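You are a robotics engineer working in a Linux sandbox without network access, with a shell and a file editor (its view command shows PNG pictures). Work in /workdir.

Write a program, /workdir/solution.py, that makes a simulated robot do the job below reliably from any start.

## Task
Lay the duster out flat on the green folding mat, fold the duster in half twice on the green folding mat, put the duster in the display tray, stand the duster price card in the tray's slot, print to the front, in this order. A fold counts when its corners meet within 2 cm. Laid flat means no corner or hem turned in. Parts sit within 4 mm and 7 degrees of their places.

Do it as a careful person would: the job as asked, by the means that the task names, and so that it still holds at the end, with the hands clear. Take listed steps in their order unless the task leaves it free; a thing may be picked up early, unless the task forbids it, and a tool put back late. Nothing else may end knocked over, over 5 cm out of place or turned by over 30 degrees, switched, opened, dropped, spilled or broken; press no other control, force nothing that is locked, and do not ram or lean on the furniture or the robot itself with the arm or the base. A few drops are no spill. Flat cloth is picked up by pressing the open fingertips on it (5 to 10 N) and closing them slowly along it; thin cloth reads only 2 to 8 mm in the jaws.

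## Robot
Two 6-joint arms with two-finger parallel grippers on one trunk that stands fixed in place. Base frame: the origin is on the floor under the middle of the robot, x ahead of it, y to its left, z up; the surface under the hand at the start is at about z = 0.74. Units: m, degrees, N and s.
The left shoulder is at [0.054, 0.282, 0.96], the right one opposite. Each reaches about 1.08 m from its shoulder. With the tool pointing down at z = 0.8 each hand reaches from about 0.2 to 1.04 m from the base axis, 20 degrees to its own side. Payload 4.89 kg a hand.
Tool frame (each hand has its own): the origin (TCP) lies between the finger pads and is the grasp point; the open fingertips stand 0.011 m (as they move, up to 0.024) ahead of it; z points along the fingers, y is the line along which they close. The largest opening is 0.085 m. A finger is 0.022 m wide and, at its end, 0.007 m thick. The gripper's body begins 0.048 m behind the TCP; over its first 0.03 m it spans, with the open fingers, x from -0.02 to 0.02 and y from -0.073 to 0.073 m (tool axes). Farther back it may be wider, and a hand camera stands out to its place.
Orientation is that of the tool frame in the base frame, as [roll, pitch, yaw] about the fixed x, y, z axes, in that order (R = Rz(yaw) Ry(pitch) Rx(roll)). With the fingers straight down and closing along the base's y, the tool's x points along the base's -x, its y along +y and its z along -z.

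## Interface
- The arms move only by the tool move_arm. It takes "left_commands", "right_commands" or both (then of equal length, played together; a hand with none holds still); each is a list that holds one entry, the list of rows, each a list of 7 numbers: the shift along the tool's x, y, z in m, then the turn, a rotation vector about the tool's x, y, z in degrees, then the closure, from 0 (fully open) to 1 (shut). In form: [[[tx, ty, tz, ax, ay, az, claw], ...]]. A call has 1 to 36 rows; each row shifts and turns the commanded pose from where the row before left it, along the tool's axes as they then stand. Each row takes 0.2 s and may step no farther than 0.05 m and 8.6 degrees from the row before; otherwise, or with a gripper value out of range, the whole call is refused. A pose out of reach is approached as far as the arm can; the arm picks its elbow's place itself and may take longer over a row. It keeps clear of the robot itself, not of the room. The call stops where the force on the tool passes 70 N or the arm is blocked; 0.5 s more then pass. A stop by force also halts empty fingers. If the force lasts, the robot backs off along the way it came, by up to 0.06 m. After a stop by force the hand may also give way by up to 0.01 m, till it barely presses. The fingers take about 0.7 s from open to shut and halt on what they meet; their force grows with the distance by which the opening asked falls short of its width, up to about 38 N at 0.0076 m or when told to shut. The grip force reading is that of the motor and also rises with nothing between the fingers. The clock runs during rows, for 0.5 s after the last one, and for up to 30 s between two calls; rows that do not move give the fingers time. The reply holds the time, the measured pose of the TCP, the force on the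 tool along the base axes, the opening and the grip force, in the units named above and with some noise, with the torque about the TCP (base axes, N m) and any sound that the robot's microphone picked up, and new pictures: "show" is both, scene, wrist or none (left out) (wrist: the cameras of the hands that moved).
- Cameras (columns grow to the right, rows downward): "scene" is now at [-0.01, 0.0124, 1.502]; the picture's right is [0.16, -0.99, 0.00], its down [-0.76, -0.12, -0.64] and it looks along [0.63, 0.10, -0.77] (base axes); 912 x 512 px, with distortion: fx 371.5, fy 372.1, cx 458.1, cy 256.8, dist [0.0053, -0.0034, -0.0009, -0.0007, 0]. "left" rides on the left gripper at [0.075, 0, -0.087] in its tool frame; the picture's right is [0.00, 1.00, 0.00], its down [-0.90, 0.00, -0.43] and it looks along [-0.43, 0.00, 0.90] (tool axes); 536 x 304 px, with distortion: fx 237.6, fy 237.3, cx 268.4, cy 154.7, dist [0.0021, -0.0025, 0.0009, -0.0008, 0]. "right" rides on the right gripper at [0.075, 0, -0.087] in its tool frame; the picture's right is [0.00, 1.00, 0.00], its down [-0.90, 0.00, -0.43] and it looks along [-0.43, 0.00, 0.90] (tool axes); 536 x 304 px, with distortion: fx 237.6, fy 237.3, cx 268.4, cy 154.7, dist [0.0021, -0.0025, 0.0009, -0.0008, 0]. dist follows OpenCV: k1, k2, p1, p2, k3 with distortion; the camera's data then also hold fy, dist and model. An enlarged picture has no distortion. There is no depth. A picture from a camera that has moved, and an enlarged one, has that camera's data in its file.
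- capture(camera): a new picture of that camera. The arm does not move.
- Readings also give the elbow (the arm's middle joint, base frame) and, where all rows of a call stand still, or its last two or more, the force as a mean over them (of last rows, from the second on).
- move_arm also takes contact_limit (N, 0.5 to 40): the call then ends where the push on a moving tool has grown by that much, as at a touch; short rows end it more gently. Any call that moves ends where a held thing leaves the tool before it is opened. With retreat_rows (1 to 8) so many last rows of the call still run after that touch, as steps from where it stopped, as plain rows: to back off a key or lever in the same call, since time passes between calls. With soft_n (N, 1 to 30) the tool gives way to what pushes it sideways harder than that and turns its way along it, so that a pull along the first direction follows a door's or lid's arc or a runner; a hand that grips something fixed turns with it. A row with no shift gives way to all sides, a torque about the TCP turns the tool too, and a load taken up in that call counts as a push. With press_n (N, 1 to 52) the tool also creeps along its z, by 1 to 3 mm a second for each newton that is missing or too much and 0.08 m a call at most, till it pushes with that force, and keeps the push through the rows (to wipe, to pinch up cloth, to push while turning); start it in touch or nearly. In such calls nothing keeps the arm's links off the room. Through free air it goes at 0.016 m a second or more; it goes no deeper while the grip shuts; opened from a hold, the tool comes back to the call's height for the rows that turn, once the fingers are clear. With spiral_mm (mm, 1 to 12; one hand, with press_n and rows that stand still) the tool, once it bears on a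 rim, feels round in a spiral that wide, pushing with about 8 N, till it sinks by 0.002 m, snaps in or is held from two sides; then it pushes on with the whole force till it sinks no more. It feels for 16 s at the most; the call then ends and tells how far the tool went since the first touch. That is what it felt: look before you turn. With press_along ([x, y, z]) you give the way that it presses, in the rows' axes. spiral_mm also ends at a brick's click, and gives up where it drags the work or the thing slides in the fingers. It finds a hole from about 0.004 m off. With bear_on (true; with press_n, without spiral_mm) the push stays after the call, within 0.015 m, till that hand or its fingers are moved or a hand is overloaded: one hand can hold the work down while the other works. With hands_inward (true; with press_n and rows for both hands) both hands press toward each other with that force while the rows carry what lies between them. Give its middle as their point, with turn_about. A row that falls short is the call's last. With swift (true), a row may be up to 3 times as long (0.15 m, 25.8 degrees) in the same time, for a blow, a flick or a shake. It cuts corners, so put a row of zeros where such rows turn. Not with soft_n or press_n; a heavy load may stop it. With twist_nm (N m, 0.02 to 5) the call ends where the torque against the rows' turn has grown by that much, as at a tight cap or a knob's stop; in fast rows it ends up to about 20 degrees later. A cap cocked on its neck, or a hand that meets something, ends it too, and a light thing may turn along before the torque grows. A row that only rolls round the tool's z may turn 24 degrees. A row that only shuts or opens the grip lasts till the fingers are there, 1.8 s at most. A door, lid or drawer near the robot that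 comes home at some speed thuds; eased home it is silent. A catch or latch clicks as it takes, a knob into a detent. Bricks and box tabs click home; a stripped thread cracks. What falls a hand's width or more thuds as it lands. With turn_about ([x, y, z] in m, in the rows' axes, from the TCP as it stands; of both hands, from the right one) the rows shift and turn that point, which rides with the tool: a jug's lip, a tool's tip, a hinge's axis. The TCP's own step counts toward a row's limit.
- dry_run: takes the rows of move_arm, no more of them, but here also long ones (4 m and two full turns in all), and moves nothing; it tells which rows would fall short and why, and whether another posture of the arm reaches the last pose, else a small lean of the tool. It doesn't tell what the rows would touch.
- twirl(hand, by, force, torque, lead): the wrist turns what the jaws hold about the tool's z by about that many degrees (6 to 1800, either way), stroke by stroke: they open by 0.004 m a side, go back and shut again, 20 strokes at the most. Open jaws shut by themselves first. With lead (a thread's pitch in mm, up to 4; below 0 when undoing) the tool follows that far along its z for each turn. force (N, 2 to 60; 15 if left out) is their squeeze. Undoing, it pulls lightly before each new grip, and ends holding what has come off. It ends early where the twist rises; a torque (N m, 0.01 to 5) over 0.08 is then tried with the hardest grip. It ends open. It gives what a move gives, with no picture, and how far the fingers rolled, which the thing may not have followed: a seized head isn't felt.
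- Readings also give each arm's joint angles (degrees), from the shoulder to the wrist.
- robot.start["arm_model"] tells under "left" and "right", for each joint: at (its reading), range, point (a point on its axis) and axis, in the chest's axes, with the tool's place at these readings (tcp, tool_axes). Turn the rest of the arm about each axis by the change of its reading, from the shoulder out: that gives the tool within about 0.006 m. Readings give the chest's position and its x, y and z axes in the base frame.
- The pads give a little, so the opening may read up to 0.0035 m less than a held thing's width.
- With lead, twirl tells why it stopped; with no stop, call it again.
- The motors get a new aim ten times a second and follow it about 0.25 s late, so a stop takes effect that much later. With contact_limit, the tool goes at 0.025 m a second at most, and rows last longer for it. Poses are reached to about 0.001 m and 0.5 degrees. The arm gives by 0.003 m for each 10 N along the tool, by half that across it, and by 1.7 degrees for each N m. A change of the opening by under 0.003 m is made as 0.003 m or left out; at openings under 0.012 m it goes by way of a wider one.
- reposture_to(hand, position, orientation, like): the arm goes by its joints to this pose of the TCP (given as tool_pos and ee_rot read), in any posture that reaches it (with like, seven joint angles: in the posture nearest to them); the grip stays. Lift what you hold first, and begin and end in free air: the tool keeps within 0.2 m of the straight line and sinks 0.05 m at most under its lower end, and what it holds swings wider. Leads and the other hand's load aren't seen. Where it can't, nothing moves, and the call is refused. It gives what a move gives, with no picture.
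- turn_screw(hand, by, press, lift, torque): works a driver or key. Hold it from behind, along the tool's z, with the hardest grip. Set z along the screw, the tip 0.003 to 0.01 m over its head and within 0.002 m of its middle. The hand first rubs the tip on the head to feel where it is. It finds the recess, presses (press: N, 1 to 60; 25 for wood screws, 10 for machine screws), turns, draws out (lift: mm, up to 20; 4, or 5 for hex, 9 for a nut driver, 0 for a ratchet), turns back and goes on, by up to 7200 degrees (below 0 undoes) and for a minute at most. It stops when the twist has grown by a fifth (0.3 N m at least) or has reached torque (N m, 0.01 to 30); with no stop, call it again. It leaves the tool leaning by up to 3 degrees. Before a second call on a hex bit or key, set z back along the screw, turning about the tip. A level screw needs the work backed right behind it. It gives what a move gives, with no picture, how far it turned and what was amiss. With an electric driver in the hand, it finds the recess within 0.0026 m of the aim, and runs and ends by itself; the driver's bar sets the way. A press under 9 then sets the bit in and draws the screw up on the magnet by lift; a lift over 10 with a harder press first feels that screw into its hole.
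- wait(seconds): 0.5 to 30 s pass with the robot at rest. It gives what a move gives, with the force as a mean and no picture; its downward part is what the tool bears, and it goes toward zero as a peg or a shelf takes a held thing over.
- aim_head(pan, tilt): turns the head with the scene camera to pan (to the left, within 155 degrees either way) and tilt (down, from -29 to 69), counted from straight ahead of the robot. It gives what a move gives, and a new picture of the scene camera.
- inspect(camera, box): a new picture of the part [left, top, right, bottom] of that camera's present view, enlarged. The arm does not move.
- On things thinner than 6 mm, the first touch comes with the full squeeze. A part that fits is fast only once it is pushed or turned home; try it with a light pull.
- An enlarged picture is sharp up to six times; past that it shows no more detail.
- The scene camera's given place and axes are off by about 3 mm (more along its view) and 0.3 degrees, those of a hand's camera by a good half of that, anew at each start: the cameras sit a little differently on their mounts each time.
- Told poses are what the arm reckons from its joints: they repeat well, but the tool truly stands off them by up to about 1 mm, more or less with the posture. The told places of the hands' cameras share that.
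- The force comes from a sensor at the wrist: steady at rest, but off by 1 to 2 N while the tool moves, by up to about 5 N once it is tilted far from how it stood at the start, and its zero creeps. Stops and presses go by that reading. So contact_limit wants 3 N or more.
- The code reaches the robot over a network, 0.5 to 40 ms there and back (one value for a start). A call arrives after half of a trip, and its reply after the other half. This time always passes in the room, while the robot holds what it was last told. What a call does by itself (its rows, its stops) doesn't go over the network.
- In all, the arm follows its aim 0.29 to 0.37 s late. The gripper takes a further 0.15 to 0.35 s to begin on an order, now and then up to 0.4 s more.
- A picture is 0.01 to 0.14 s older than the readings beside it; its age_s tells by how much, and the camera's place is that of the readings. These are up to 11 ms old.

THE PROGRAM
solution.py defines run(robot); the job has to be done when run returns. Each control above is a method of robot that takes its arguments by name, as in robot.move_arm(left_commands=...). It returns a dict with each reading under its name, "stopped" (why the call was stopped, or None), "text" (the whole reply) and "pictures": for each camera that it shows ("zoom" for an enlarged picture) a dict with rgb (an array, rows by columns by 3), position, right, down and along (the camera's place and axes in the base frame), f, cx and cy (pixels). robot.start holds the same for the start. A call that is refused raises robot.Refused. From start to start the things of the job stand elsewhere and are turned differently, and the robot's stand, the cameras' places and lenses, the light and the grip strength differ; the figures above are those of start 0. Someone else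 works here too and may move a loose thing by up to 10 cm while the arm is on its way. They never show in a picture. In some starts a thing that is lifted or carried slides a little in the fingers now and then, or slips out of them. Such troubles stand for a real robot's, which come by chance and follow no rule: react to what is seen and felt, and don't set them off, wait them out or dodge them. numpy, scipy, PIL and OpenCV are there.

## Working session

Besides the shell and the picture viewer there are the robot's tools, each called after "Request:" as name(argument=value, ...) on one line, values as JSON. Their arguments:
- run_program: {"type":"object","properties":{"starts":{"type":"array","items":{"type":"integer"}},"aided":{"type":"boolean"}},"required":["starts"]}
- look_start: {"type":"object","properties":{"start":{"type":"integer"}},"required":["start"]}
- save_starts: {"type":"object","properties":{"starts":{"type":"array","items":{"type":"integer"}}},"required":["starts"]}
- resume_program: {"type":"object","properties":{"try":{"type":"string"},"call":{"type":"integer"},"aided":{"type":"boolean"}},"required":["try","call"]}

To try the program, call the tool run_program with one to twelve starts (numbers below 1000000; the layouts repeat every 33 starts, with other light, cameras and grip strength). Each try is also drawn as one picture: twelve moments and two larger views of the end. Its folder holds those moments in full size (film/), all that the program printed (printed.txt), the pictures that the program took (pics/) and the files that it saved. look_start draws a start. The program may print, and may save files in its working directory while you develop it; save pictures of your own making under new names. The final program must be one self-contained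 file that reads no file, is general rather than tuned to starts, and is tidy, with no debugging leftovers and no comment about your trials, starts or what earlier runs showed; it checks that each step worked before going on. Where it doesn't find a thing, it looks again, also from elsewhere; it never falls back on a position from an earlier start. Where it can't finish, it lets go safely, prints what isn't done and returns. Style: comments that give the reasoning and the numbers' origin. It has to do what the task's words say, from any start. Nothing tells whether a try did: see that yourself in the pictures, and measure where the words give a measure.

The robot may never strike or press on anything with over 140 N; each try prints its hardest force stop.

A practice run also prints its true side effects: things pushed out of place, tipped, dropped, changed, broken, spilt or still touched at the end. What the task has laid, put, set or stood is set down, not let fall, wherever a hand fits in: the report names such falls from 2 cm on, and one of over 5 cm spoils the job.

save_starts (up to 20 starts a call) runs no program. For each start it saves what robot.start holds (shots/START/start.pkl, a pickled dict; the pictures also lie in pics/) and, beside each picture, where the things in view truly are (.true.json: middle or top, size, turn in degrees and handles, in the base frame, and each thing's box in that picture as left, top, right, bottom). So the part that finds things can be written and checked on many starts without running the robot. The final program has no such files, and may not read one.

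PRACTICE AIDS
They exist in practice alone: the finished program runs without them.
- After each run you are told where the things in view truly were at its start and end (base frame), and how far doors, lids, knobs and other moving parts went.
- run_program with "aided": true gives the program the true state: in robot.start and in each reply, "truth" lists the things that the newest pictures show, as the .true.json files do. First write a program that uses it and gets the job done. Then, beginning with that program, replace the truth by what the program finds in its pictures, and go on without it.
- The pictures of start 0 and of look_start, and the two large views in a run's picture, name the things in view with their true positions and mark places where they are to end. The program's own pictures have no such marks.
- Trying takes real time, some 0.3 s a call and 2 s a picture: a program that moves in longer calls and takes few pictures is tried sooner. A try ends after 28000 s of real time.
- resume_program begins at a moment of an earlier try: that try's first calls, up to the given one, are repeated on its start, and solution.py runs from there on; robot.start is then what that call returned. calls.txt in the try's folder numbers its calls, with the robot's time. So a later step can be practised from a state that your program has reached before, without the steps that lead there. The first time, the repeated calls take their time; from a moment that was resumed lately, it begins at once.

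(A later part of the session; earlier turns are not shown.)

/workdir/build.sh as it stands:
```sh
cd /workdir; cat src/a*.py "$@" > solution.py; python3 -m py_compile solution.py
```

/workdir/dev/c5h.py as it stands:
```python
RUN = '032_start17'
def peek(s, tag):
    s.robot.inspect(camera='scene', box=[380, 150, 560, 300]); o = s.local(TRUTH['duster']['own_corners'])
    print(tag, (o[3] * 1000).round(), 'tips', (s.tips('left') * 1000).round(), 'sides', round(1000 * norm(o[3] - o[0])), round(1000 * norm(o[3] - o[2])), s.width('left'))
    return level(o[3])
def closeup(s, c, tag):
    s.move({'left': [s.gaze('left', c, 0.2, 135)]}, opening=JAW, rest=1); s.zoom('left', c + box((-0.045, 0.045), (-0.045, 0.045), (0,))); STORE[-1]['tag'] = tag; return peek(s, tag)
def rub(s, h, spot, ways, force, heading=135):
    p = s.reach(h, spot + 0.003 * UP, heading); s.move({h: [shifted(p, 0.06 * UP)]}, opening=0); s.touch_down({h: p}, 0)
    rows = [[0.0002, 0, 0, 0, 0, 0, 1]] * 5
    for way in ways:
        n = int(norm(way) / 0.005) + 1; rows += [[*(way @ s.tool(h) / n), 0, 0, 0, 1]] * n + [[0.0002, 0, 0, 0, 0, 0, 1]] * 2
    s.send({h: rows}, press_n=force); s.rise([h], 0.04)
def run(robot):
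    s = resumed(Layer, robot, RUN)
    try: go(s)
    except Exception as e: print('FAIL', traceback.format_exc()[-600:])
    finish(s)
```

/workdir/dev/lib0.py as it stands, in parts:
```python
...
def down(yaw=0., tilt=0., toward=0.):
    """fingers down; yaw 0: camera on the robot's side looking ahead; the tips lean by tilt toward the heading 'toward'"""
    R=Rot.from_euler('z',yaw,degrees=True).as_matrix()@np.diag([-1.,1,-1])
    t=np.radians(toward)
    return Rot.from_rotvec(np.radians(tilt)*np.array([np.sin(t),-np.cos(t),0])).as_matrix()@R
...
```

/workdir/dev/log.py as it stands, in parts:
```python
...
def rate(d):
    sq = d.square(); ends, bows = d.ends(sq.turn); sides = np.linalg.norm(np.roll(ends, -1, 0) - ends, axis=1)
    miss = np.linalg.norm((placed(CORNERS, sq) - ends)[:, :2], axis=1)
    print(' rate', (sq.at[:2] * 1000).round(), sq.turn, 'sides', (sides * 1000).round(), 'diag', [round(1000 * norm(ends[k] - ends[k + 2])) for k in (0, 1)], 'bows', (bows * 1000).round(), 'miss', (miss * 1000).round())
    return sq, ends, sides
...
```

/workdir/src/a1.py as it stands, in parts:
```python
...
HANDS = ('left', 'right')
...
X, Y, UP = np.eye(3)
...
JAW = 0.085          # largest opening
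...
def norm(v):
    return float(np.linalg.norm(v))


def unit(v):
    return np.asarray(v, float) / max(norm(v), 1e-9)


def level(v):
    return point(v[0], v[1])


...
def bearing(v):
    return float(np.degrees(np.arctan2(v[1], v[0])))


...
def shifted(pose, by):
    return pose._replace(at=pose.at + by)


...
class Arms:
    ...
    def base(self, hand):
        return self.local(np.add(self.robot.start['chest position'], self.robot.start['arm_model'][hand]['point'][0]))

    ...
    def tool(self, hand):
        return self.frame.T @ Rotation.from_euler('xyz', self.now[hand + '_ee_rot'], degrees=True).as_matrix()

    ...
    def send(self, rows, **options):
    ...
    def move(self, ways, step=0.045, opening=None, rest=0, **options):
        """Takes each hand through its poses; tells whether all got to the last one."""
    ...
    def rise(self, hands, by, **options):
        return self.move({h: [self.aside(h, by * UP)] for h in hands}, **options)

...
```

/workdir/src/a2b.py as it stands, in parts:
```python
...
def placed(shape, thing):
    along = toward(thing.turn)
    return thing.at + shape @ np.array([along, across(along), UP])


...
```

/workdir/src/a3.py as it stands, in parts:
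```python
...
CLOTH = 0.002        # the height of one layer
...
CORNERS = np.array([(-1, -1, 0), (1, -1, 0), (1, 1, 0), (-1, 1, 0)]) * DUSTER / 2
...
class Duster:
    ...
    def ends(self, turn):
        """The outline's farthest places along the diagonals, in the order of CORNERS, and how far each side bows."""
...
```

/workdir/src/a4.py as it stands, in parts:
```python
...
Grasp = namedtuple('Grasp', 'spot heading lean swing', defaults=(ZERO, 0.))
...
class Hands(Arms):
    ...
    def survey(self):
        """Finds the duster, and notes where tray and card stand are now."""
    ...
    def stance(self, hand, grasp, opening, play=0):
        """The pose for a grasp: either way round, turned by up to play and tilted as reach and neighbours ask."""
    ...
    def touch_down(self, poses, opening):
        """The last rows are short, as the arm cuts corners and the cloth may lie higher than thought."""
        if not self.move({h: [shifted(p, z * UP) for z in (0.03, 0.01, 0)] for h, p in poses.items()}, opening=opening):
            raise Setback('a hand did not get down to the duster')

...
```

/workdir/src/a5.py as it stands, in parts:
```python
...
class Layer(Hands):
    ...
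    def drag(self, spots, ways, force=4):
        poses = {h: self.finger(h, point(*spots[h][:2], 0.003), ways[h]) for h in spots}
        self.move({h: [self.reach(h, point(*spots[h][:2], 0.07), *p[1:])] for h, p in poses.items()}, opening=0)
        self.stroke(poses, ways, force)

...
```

View /workdir/view/v.png

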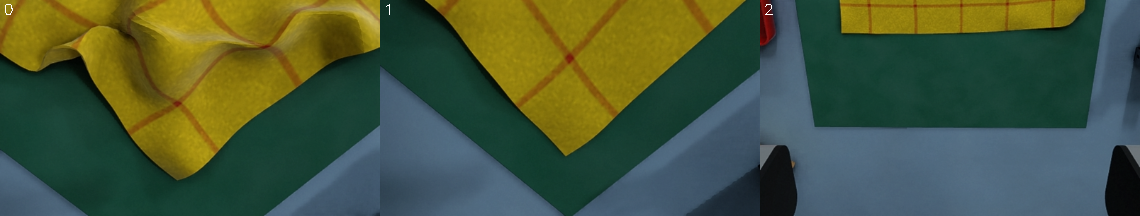

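```bash
cd /workdir; cat >> src/a5.py <<'E'

    def nearer(self, place):
        return min(HANDS, key=lambda h: norm(level(place - self.base(h))))

    def flick_out(self, hem, inward):
        """Turns out a tucked-under edge; hem is where it ought to lie.

        Jaws that half close along the edge raise it in an arch, and the tuck hangs down. When they open
        again on their way inward, the tuck catches on the mat and is bent out."""
        hand = self.nearer(hem)
        pose = self.stance(hand, Grasp(level(hem) + 0.047 * inward + CLOTH * UP, bearing(inward)), 0.075, 15)
        self.move({hand: [shifted(pose, 0.07 * UP)]}, opening=0.075)
        self.touch_down({hand: pose}, 0.075)
        step = 0.004 * inward @ self.tool(hand)
        arch = [([0.0004 * (-1) ** k, 0, 0], opening) for k, opening in
                enumerate([0.075] * 5 + list(np.linspace(0.075, 0.025, 8)) + [0.025] * 3)]
        brush = [(step, opening) for opening in list(np.linspace(0.025, 0.075, 8)) + [0.075] * 3]
        self.send({hand: [[*shift, 0, 0, 0, 1 - opening / JAW] for shift, opening in arch + brush]}, press_n=5)
        self.rise([hand], 0.06)
E
cat > dev/c5.py <<'E'
RUN = '032_start26'
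def go(s):
    d = s.survey(); sq, ends, sides = rate(d); c = placed(CORNERS, sq)[0]
    s.flick_out(c, unit(X + Y)); d = s.survey(); sq2, ends, sides = rate(d)
    e = level(ends[0]); s.drag({'left': e + 0.014 * unit(X + Y)}, {'left': c - e}); d = s.survey(); rate(d)
    q = c + 0.08 * Y; s.flick_out(q, X); d = s.survey(); rate(d)
    e = d.rim[np.argmin(np.linalg.norm((d.rim - q) * [1, 3, 0], axis=1))]; s.drag({'left': e + 0.014 * X}, {'left': level(q - e)}); d = s.survey(); rate(d)
E
sh build.sh dev/log.py dev/c5h.py dev/c5.py
```

```text
(no output)
```

Request:
resume_program(try="032_start26", call=49, aided=true)

```text
start 26: the program ran to its end; ended at 155 s after 36 calls; force stops 0; side effects: none; picture: runs/042_start26/film.png
truly, at the start (base frame, m): duster middle [0.755, 0.239, 0.761], its own corners [[0.753, 0.333, 0.743], [0.669, 0.209, 0.743], [0.69, 0.142, 0.743], [0.894, 0.255, 0.743]], 37% lying open; green folding mat top [0.741, 0.313, 0.742], turned -135.0 degrees; tray top [0.462, 0.111, 0.744], turned -135.0 degrees; duster price card middle [0.616, -0.026, 0.782], turned -139.0 degrees; card stand middle [0.616, -0.026, 0.752], turned -139.0 degrees; display tray middle [0.466, 0.107, 0.765], turned -135.0 degrees; travel bottle middle [0.858, 0.599, 0.793], turned -163.0 degrees; travel bottle middle [0.9, 0.663, 0.793], turned -150.0 degrees; price ticket middle [0.946, 0.553, 0.808], turned -135.0 degrees
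truly, at the end (base frame, m): duster middle [0.742, 0.315, 0.745], its own corners [[0.735, 0.52, 0.743], [0.531, 0.322, 0.743], [0.746, 0.093, 0.743], [0.952, 0.332, 0.743]], 92% lying open; green folding mat top [0.741, 0.313, 0.742], turned -135.0 degrees; tray top [0.462, 0.111, 0.744], turned -135.0 degrees; duster price card middle [0.616, -0.026, 0.782], turned -139.0 degrees; card stand middle [0.616, -0.026, 0.752], turned -139.0 degrees; display tray middle [0.466, 0.107, 0.765], turned -135.0 degrees
```

```bash
cd /workdir; cat runs/042_start26/log.txt | cut -c1-220; cd dev; python3 v4.py 042 all 5 all 0.0012
```

```text
SURVEY 3 call 4 t 99.5 area 0.929 open 0.95 top 0.02 [-121 -148    1] [ 157 -149    1] [154 165   1] [-155  163    1] [313 278 314 309]
 rate [3. 5.] 0.0 sides [294. 308. 304. 310.] diag [425, 435] bows [ 4.  5.  3. 10.] miss [18.  7. 11.  6.]
SURVEY 6 call 12 t 114.6 area 0.866 open 0.9 top 0.027 [ -96 -135    1] [ 141 -153    1] [154 163   1] [-155  163    1] [303 238 316 309]
 rate [1. 7.] -1.0 sides [252. 312. 306. 298.] diag [398, 427] bows [10.  7.  4.  8.] miss [49. 18. 10. 10.]
SURVEY 9 call 20 t 126.8 area 0.902 open 0.94 top 0.02 [-124 -146    1] [ 141 -153    1] [154 163   1] [-155  163    1] [310 265 316 309]
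 rate [-1.  6.] -2.0 sides [281. 312. 306. 307.] diag [426, 427] bows [13.  7.  3. 12.] miss [23. 14. 11. 12.]
SURVEY 12 call 28 t 143.5 area 0.875 open 0.91 top 0.024 [-135 -142    1] [ 141 -153    1] [151 161   1] [-164  138    1] [281 277 314 316]
 rate [ 3. -1.] 3.0 sides [272. 311. 312. 279.] diag [412, 416] bows [ 6. 10.  5. 21.] miss [28. 30.  9. 16.]
SURVEY 15 call 36 t 155.2 area 0.887 open 0.92 top 0.02 [-143 -148    1] [ 141 -153    1] [151 161   1] [-164  138    1] [287 284 314 316]
 rate [-2.  1.] 1.0 sides [278. 310. 312. 287.] diag [422, 416] bows [14.  8.  6. 10.] miss [21. 20.  7. 23.]
END t 155.2 real 757
```

View /workdir/view/v.png

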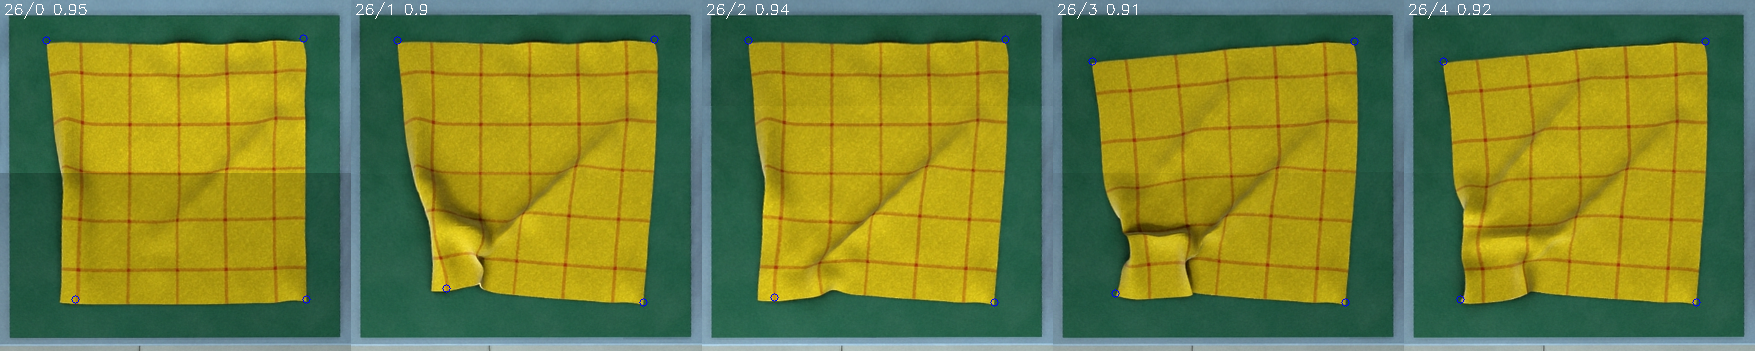

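```bash
cd /workdir; ls; ls src dev; wc -l src/*.py; cat build.sh; cat src/a1.py
```

```text
__pycache__
build.sh
dev
pics
runs
shots
solution.py
src
start0
view
dev:
c1.py
c2.py
c3.py
c3a.py
c3b.py
c4.py
c5.py
c5h.py
d1.py
d2.py
d3.py
d4.py
d5.py
d6.py
d7.py
data.py
e1.py
e10.py
e11.py
e12.py
e13.py
e14.py
e15.py
e16.py
e17.py
e18.py
e2.py
e3.py
e4.py
e5.py
e6.py
e7.py
e8.py
e9.py
last.py
lib0.py
list.py
log.py
m1.py
mont.py
s2.py
s3.py
s4.py
s5.py
s6.py
t1.py
t2.py
t3.py
util.py
v1.py
v2.py
v3.py
v4.py
v5.py
v6.py
v7.py

src:
a1.py
a2.py
a2b.py
a3.py
a4.py
a5.py
  237 src/a1.py
  128 src/a2.py
   53 src/a2b.py
  107 src/a3.py
  216 src/a4.py
   74 src/a5.py
  815 total
cd /workdir; cat src/a*.py "$@" > solution.py; python3 -m py_compile solution.py
import re
from collections import namedtuple

import cv2
import numpy as np
from scipy import ndimage, optimize
from scipy.spatial.transform import Rotation

HANDS = ('left', 'right')
SIDE = {'left': -1, 'right': 1}
X, Y, UP = np.eye(3)
ZERO = np.zeros(3)
JAW = 0.085          # largest opening
MAT_TOP = 0.742      # the given table height and the 2 mm mat
MAT = np.array([0.40, 0.39])


class Setback(Exception):
    """A step did not work, or cannot be done as things lie."""


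# ---------------------------------------------------------------- geometry

def point(x, y, z=0.):
    return np.array([x, y, z], float)


def norm(v):
    return float(np.linalg.norm(v))


def unit(v):
    return np.asarray(v, float) / max(norm(v), 1e-9)


def level(v):
    return point(v[0], v[1])


def toward(degrees):
    return point(np.cos(np.radians(degrees)), np.sin(np.radians(degrees)))


def across(v):
    """The level direction a quarter turn to the left of v."""
    return np.cross(UP, v)


def bearing(v):
    return float(np.degrees(np.arctan2(v[1], v[0])))


def wrap(degrees):
    return (degrees + 180) % 360 - 180


# A place of a hand: the TCP, the bearing that its camera looks along (the fingers close across it),
# and the lean, a level vector in degrees that points the way the fingertips lean.
Pose = namedtuple('Pose', 'at heading lean', defaults=(ZERO,))
CAMERA = point(0.075, 0, -0.087)     # in the tool frame, as given


def axes(pose):
    swing = Rotation.from_rotvec(np.radians(np.cross(pose.lean, UP)))
    return (swing * Rotation.from_euler('z', pose.heading, degrees=True)).as_matrix() @ np.diag([-1., 1., -1.])


def shifted(pose, by):
    return pose._replace(at=pose.at + by)


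def tip_length(opening):
    """How far the fingertips stand ahead of the TCP: they swing forward as they close."""
    return float(np.interp(opening, [0, 0.03, 0.04, 0.06, JAW], [0.024, 0.0235, 0.0225, 0.019, 0.011]))


def to_tips(tool, opening):
    """From the TCP to the spot under the middle of the fingertips, at the height of their lowest edge."""
    edge = 0.011 * abs(tool[2, 0]) + (0.007 + opening / 2) * abs(tool[2, 1])
    return tip_length(opening) * tool[:, 2] - edge * UP


def on_tips(spot, heading, lean=ZERO, opening=0.):
    return Pose(spot - to_tips(axes(Pose(spot, heading, lean)), opening), heading, lean)


def hand_balls(pose, opening):
    """The hand as balls (middles, radii): fingers, links, knuckles, body, camera and wrist."""
    half = opening / 2
    balls = [(0, side * y, z, r) for side in (-1, 1) for y, z, r in
             ((half + 0.002, 0.008, 0.013), (half + 0.012, -0.022, 0.018), (0.043 + half / 4, -0.063, 0.022))]
    balls = np.array(balls + [(0, 0, -0.1, 0.042), (0, 0, -0.16, 0.042), (*CAMERA, 0.03), (0, 0, -0.24, 0.06)])
    return pose.at + balls[:, :3] @ axes(pose).T, balls[:, 3]


# ---------------------------------------------------------------- moving

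class Arms:
    """Readings and moves in a work frame, which is set on the mat once that is found."""

    def __init__(self, robot):
        self.robot = robot
        self.now = robot.start
        self.origin, self.frame = MAT_TOP * UP, np.eye(3)
        self.closure = {h: float(np.clip(1 - self.width(h) / JAW, 0, 1)) for h in HANDS}

    def local(self, place):
        return (np.asarray(place, float) - self.origin) @ self.frame

    def base(self, hand):
        return self.local(np.add(self.robot.start['chest position'], self.robot.start['arm_model'][hand]['point'][0]))

    def at(self, hand):
        return self.local(self.now[hand + '_tool_pos'])

    def tool(self, hand):
        return self.frame.T @ Rotation.from_euler('xyz', self.now[hand + '_ee_rot'], degrees=True).as_matrix()

    def force(self, hand):
        return np.array(self.now[hand + '_contact_force'], float) @ self.frame

    def width(self, hand):
        return self.now[hand + '_grip_width']

    def holds(self, hand):
        """Empty jaws read 0; a single layer of cloth or the card reads 1.3 mm or more."""
        return self.closure[hand] == 1 and self.width(hand) > 0.0007

    def tips(self, hand):
        return self.at(hand) + to_tips(self.tool(hand), self.width(hand))

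    def pose(self, hand):
        tool = self.tool(hand)
        lean = unit(level(tool[:, 2])) * np.degrees(np.arccos(np.clip(-tool[2, 2], -1, 1)))
        upright = Rotation.from_rotvec(np.radians(np.cross(lean, UP))).inv().apply(tool[:, 0])
        return Pose(self.at(hand), bearing(-upright), lean)

    # The link lengths below are read off robot.start['arm_model'].

    def plane(self, hand, pose):
        """The wrist's middle, and the bearing of the plane that the long links swing in, 0.134 m beside it."""
        wrist = pose.at - 0.242 * axes(pose)[:, 2] - self.base(hand)
        return wrist, bearing(wrist) - SIDE[hand] * np.degrees(np.arcsin(0.134 / max(norm(wrist[:2]), 0.2)))

    def reaches(self, hand, pose):
        """The two long links span 0.817 m; 2 cm are kept in hand, as a straight elbow follows badly."""
        wrist, plane = self.plane(hand, pose)
        normal = toward(plane + 90)
        span = wrist + 0.1 * unit(np.cross(normal, axes(pose)[:, 2]))
        return norm(span - (span @ normal) * normal) < 0.797

    def twist(self, hand, pose):
        """About the reading of the last joint, which stops at 175 degrees either way."""
        return wrap(pose.heading - self.plane(hand, pose)[1])

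    def reach(self, hand, spot, heading, lean=ZERO, opening=0., square=False, most=55):
        """The fingertips on spot, leaning away from the shoulder no more than it takes to get there.

        With square the lean stays across the closing line, so that both fingers stand equally low."""
        out = unit(level(spot - self.base(hand)))
        if square:
            out = toward(heading) * np.sign(out @ toward(heading))
        for extra in np.arange(0, 90, 1.5):
            pose = on_tips(spot, heading, lean + extra * out, opening)
            if norm(pose.lean) > most:
                break
            if self.reaches(hand, pose):
                return pose
        raise Setback(f'a place is out of the {hand} hand\'s reach')

    def rows(self, ways, step):
        """Rows that lead the hands through their lists of poses in step, and the row that ends each leg."""
        now = {h: self.pose(h) for h in ways}
        rows, ends = {h: [] for h in ways}, []
        for leg in zip(*ways.values()):
            goal = dict(zip(ways, leg))
            turn = {h: wrap(goal[h].heading - now[h].heading) for h in ways}
            for h in ways:      # the long way round where the short one would run into the joint's stop
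                turn[h] += 360 * round((self.twist(h, goal[h]) - self.twist(h, now[h]) - turn[h]) / 360)
            count = 1 + int(max(max(norm(goal[h].at - now[h].at) / step,
                                    np.hypot(turn[h], norm(goal[h].lean - now[h].lean)) / 8) for h in ways))
            for h in ways:
                a, b = now[h], goal[h]
                track = [axes(Pose(None, a.heading + turn[h] * k, a.lean + (b.lean - a.lean) * k))
                         for k in np.linspace(0, 1, count + 1)]
                rows[h] += [[*(p.T @ (b.at - a.at) / count), *Rotation.from_matrix(p.T @ q).as_rotvec(degrees=True)]
                            for p, q in zip(track, track[1:])]
            now = goal
            ends.append(len(rows[h]))
        return rows, ends

    def send(self, rows, **options):
        commands = {h + '_commands': [[[float(x) for x in row] for row in rows[h]]] for h in rows}
        self.now = self.robot.move_arm(**commands, **options)
        for h in rows:
            self.closure[h] = rows[h][-1][6]
        for k in self.now:  #D
            if 'reach' in k: print('  REACH', k[:5], self.now[k])  #D
        return self.now['stopped']

    def move(self, ways, step=0.045, opening=None, rest=0, **options):
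        """Takes each hand through its poses; tells whether all got to the last one."""
        rows, ends = self.rows(ways, step)
        for h in ways:
            closure = self.closure[h] if opening is None else 1 - opening / JAW
            rows[h] = [row + [closure] for row in rows[h] + [[0.] * 6] * rest]
        for first in range(0, ends[-1] + rest, 36):
            stopped = self.send({h: rows[h][first:first + 36] for h in ways}, **options)
            if stopped:
                print('  MOVE', stopped[:90])  #D
                return False
        miss = max(norm(self.at(h) - ways[h][-1].at) for h in ways)  #D
        if miss > 0.006: print('  MISS', round(miss, 3), list(ways))  #D
        return all(norm(self.at(h) - ways[h][-1].at) < 0.012 for h in ways)

    def grip(self, hands, openings, **options):
        """Runs the jaws through these openings. The hair of a shift keeps each row at 0.2 s."""
        return self.send({h: [[0.0004 * (-1) ** k, 0, 0, 0, 0, 0, 1 - opening / JAW]
                              for k, opening in enumerate(openings)] for h in hands}, **options)

    def aside(self, hand, by):
        """The present pose, shifted, and leaning more if it must."""
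        return self.reach(hand, self.tips(hand) + by, *self.pose(hand)[1:], self.width(hand), most=70)

    def rise(self, hands, by, **options):
        return self.move({h: [self.aside(h, by * UP)] for h in hands}, **options)

    def gaze(self, hand, target, distance, heading, lean=ZERO):
        """The pose whose camera has target at this distance, in the part of its picture that the fingers leave free."""
        out = unit(level(target - self.base(hand)))
        sight = unit([-0.29, 0, 1])      # in the tool frame: midway between the picture's top and the fingertips
        for extra in np.arange(0, 45, 2.):
            pose = Pose(target, heading, lean + extra * out)
            pose = shifted(pose, -axes(pose) @ (CAMERA + distance * sight))
            if self.reaches(hand, pose):
                break
        return pose
```

```bash
cd /workdir; cat src/a2.py src/a2b.py
```

```text
# ---------------------------------------------------------------- seeing

class View:
    """A picture, with its camera placed in the work frame."""

    def __init__(self, picture, arms):
        self.rgb = np.asarray(picture['rgb'], np.float32)
        self.eye = arms.local(picture['position'])
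        self.axes = np.array([picture[k] for k in ('right', 'down', 'along')]) @ arms.frame
        self.focal = np.array([picture['f'], picture.get('fy', picture['f'])])
        self.middle = np.array([picture['cx'], picture['cy']])
        self.dist = np.array(picture.get('dist', np.zeros(5)), float)

    def pixels(self, places):
        d = (np.asarray(places) - self.eye) @ self.axes.T
        x, y = np.moveaxis(np.clip(d[..., :2] / np.maximum(d[..., 2:], 1e-3), -2, 2), -1, 0)
        k1, k2, p1, p2, k3 = self.dist
        r2 = x * x + y * y
        radial = 1 + r2 * (k1 + r2 * (k2 + r2 * k3))
        bent = [x * radial + 2 * p1 * x * y + p2 * (r2 + 2 * x * x), y * radial + p1 * (r2 + 2 * y * y) + 2 * p2 * x * y]
        return np.stack(bent, -1) * self.focal + self.middle

    def colours(self, places):
        """The colours seen at a grid of places; black outside the picture."""
        at = self.pixels(places).astype(np.float32)
        return cv2.remap(self.rgb, at[..., 0], at[..., 1], cv2.INTER_LINEAR)

    def moved(self, places, origin, normal):
        """Where the lines of sight to places meet the plane through origin."""
        rays = places - self.eye
        return self.eye + rays * ((origin - self.eye) @ normal) / (rays @ normal)[..., None]


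class Patch:
    """Views from one place drawn to scale on a plane: columns run along first, rows along second."""

    def __init__(self, views, middle, half, pitch=0.001, first=X, second=Y):
        count = np.round(np.broadcast_to(half, 2) / pitch).astype(int)
        self.pitch, self.steps = pitch, np.array([first, second]) * pitch
        self.corner = middle - count @ self.steps
        cells = np.stack(np.meshgrid(*(np.arange(2 * n + 1) for n in count)), -1)
        self.places = self.place(cells)
        self.view = views[0]
        self.rgb = np.max([view.colours(self.places) for view in views], 0)
        self.r, self.g, self.b = np.moveaxis(cv2.GaussianBlur(self.rgb, (0, 0), 0.8), -1, 0)

    def place(self, cells):
        return self.corner + np.asarray(cells) @ self.steps

    def sample(self, image, places):
        cells = (np.asarray(places) - self.corner) @ np.linalg.pinv(self.steps)
        return ndimage.map_coordinates(image.astype(np.float32), [cells[..., 1], cells[..., 0]], order=1)

    # Colours are told by the channels' ratios, which shade and exposure leave alone.

    def green(self):
        return (self.g > 1.35 * self.r + 2) & (self.g > 1.08 * self.b)

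    def red(self):
        return (self.r > 1.45 * self.g + 6) & (self.r > 1.45 * self.b + 6) & (self.g < 1.6 * self.b + 6)

    def yellowish(self):
        """Duster, card and wood. A blurred edge is taken where the colour has fallen to about half."""
        yellow = np.minimum(self.r, self.g) - self.b
        near = ndimage.maximum_filter(yellow, int(0.009 / self.pitch))
        return (yellow > 0.42 * near) & (yellow > 0.25 * self.g + 4)

    def hue(self):
        """0 for red, 1 for pure yellow: wood is at 0.6, the duster at 0.8, the card at 1."""
        return (self.g - self.b) / np.maximum(self.r - self.b, 1)

    def piece(self, mask, least, low=-9, high=9, join=0.):
        """The mask's largest piece of such a hue and area, with like ones within join of it; or None."""
        closed = cv2.morphologyEx(mask.astype(np.uint8), cv2.MORPH_CLOSE, np.ones((5, 5), np.uint8))
        count, labels, stats, middles = cv2.connectedComponentsWithStats(closed)
        hue, areas = self.hue(), stats[:, 4] * self.pitch ** 2
        like = [k for k in range(1, count) if areas[k] > least / 8 and low < np.median(hue[labels == k]) < high]
        main = max(like, key=areas.__getitem__, default=0)
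        like = [k for k in like if norm(middles[k] - middles[main]) * self.pitch <= join]
        return ndimage.binary_fill_holes(np.isin(labels, like)) if areas[like].sum() > least else None

    def stripes(self):
        """How much redder than the cloth round it each place is: the duster's check reads 0.1 to 0.3."""
        hue = np.where(self.yellowish() | (self.r > self.b + 30), self.hue(), 1).clip(0, 1)
        size = np.ones((int(0.007 / self.pitch) | 1,) * 2, np.uint8)
        return cv2.morphologyEx(hue.astype(np.float32), cv2.MORPH_BLACKHAT, size)

    def outline(self, mask):
        """The places along the rim of the mask's largest piece."""
        rims = cv2.findContours(mask.astype(np.uint8), cv2.RETR_EXTERNAL, cv2.CHAIN_APPROX_NONE)[0]
        return self.place(max(rims, key=cv2.contourArea)[:, 0]) if rims else np.zeros((0, 3))

    def fit(self, mask, model, starts):
        """The parameters with which the points of model cast the mask's convex outline, and the mean miss.

        The two outlines are compared by how far they reach in each of 48 directions."""
        first, second = self.steps / self.pitch
        fan = np.array([np.cos(a) * first + np.sin(a) * second for a in np.arange(48) * np.pi / 24]).T
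        seen = (self.places[mask] @ fan).max(0)

        def miss(values):
            return (self.view.moved(model(*values), self.corner, np.cross(first, second)) @ fan).max(0) - seen
        best = min((optimize.least_squares(miss, start, loss='cauchy', f_scale=2 * self.pitch, x_scale='jac')
                    for start in starts), key=lambda result: result.cost)
        return best.x, float(np.abs(best.fun).mean())


def bounding_box(places):
    """Middle, sides and bearing (within 45 degrees) of the smallest rectangle round these places."""
    middle, sides, turn = cv2.minAreaRect(places[:, :2].astype(np.float32))
    quarters = round(turn / 90)
    return point(*middle), np.roll(sides, quarters), turn - 90 * quarters


def find_mat(view, near, half):
    """The mat's middle and the bearing of the side that the tray stands at, or None."""
    patch = Patch([view], near, half, 0.003)
    rim = patch.outline(ndimage.binary_opening(patch.green(), iterations=2))
    if len(rim) < 100:
        return None
    middle, sides, turn = bounding_box(rim)
    beside = np.linalg.norm(patch.places - middle, axis=-1) < 0.5
    tray = ndimage.binary_opening(patch.red() & beside, iterations=4)
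    if np.abs(sides - MAT.mean()).max() > 0.025 or tray.sum() * patch.pitch ** 2 < 0.01:
        return None
    return middle, turn + 90 * round((bearing(patch.places[tray].mean(0) - middle) - turn) / 90)


# Sizes of the things, with heights counted from the mat's top. The table is 2 mm lower.
TABLE, RIM, SLOT_TOP, STAND_TOP = -0.002, 0.027, 0.048, 0.022
SLOT_BACK, SLOT_LENGTH, SLOT_DEPTH = 0.116, 0.101, 0.018
CARD_LENGTH, CARD_HEIGHT, CARD_TOP = 0.098, 0.072, 0.076
Thing = namedtuple('Thing', 'at turn')


def box(xs, ys, zs):
    return np.array([(x, y, z) for x in xs for y in ys for z in zs], float)


def placed(shape, thing):
    along = toward(thing.turn)
    return thing.at + shape @ np.array([along, across(along), UP])


TRAY = np.vstack([box((-0.11, 0.11), (-0.1, 0.1), (TABLE, RIM)), box((-0.1, 0.1), (-0.11, 0.11), (TABLE, RIM)),
                  box((-0.107, 0.107), (-0.107, 0.107), (TABLE, RIM)),
                  box((-0.055, 0.055), (0.11, 0.122), (TABLE, SLOT_TOP))])
STAND = box((-0.06, 0.06), (-0.025, 0.025), (TABLE, STAND_TOP))
STANDING_CARD = box((-CARD_LENGTH / 2, CARD_LENGTH / 2), (0,), (STAND_TOP, CARD_TOP))


def locate(patch, mask, shape, turns, within):
    """The upright thing of this shape that casts the mask, or None."""
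    if mask is None:
        return None
    x, y, _ = patch.places[mask].mean(0)
    (x, y, turn), miss = patch.fit(mask, lambda x, y, turn: placed(shape, Thing(point(x, y), turn)),
                                   [(x, y, turn) for turn in turns])
    return Thing(point(x, y), turn) if miss < within else None


def find_tray(views, near):
    """The tray's middle and turn; its slot is at the back, a quarter turn to the left of that."""
    patch = Patch(views, near + RIM * UP, 0.3, 0.002)
    return locate(patch, patch.piece(ndimage.binary_opening(patch.red()), 0.004), TRAY, (0, 90, 180, 270), 0.005)


def find_stand(views, near):
    patch = Patch(views, near + STAND_TOP * UP, 0.3, 0.0015)
    yellow = np.minimum(patch.r, patch.g) - patch.b
    wood = ndimage.binary_opening((yellow > 0.25 * patch.g + 2) & (abs(patch.hue() - 0.65) < 0.22), iterations=2)
    # The card may cut the stand's picture in two.
    stand = locate(patch, patch.piece(wood, 0.0015, 0.45, 0.69, join=0.08), STAND, (-60, 0, 60), 0.007)
    return stand and Thing(stand.at, wrap(2 * stand.turn) / 2)


def card_mask(patch):
    """The card is yellow all round its print."""
    return patch.piece(patch.yellowish() & (patch.hue() > 0.9), 5e-4)
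```

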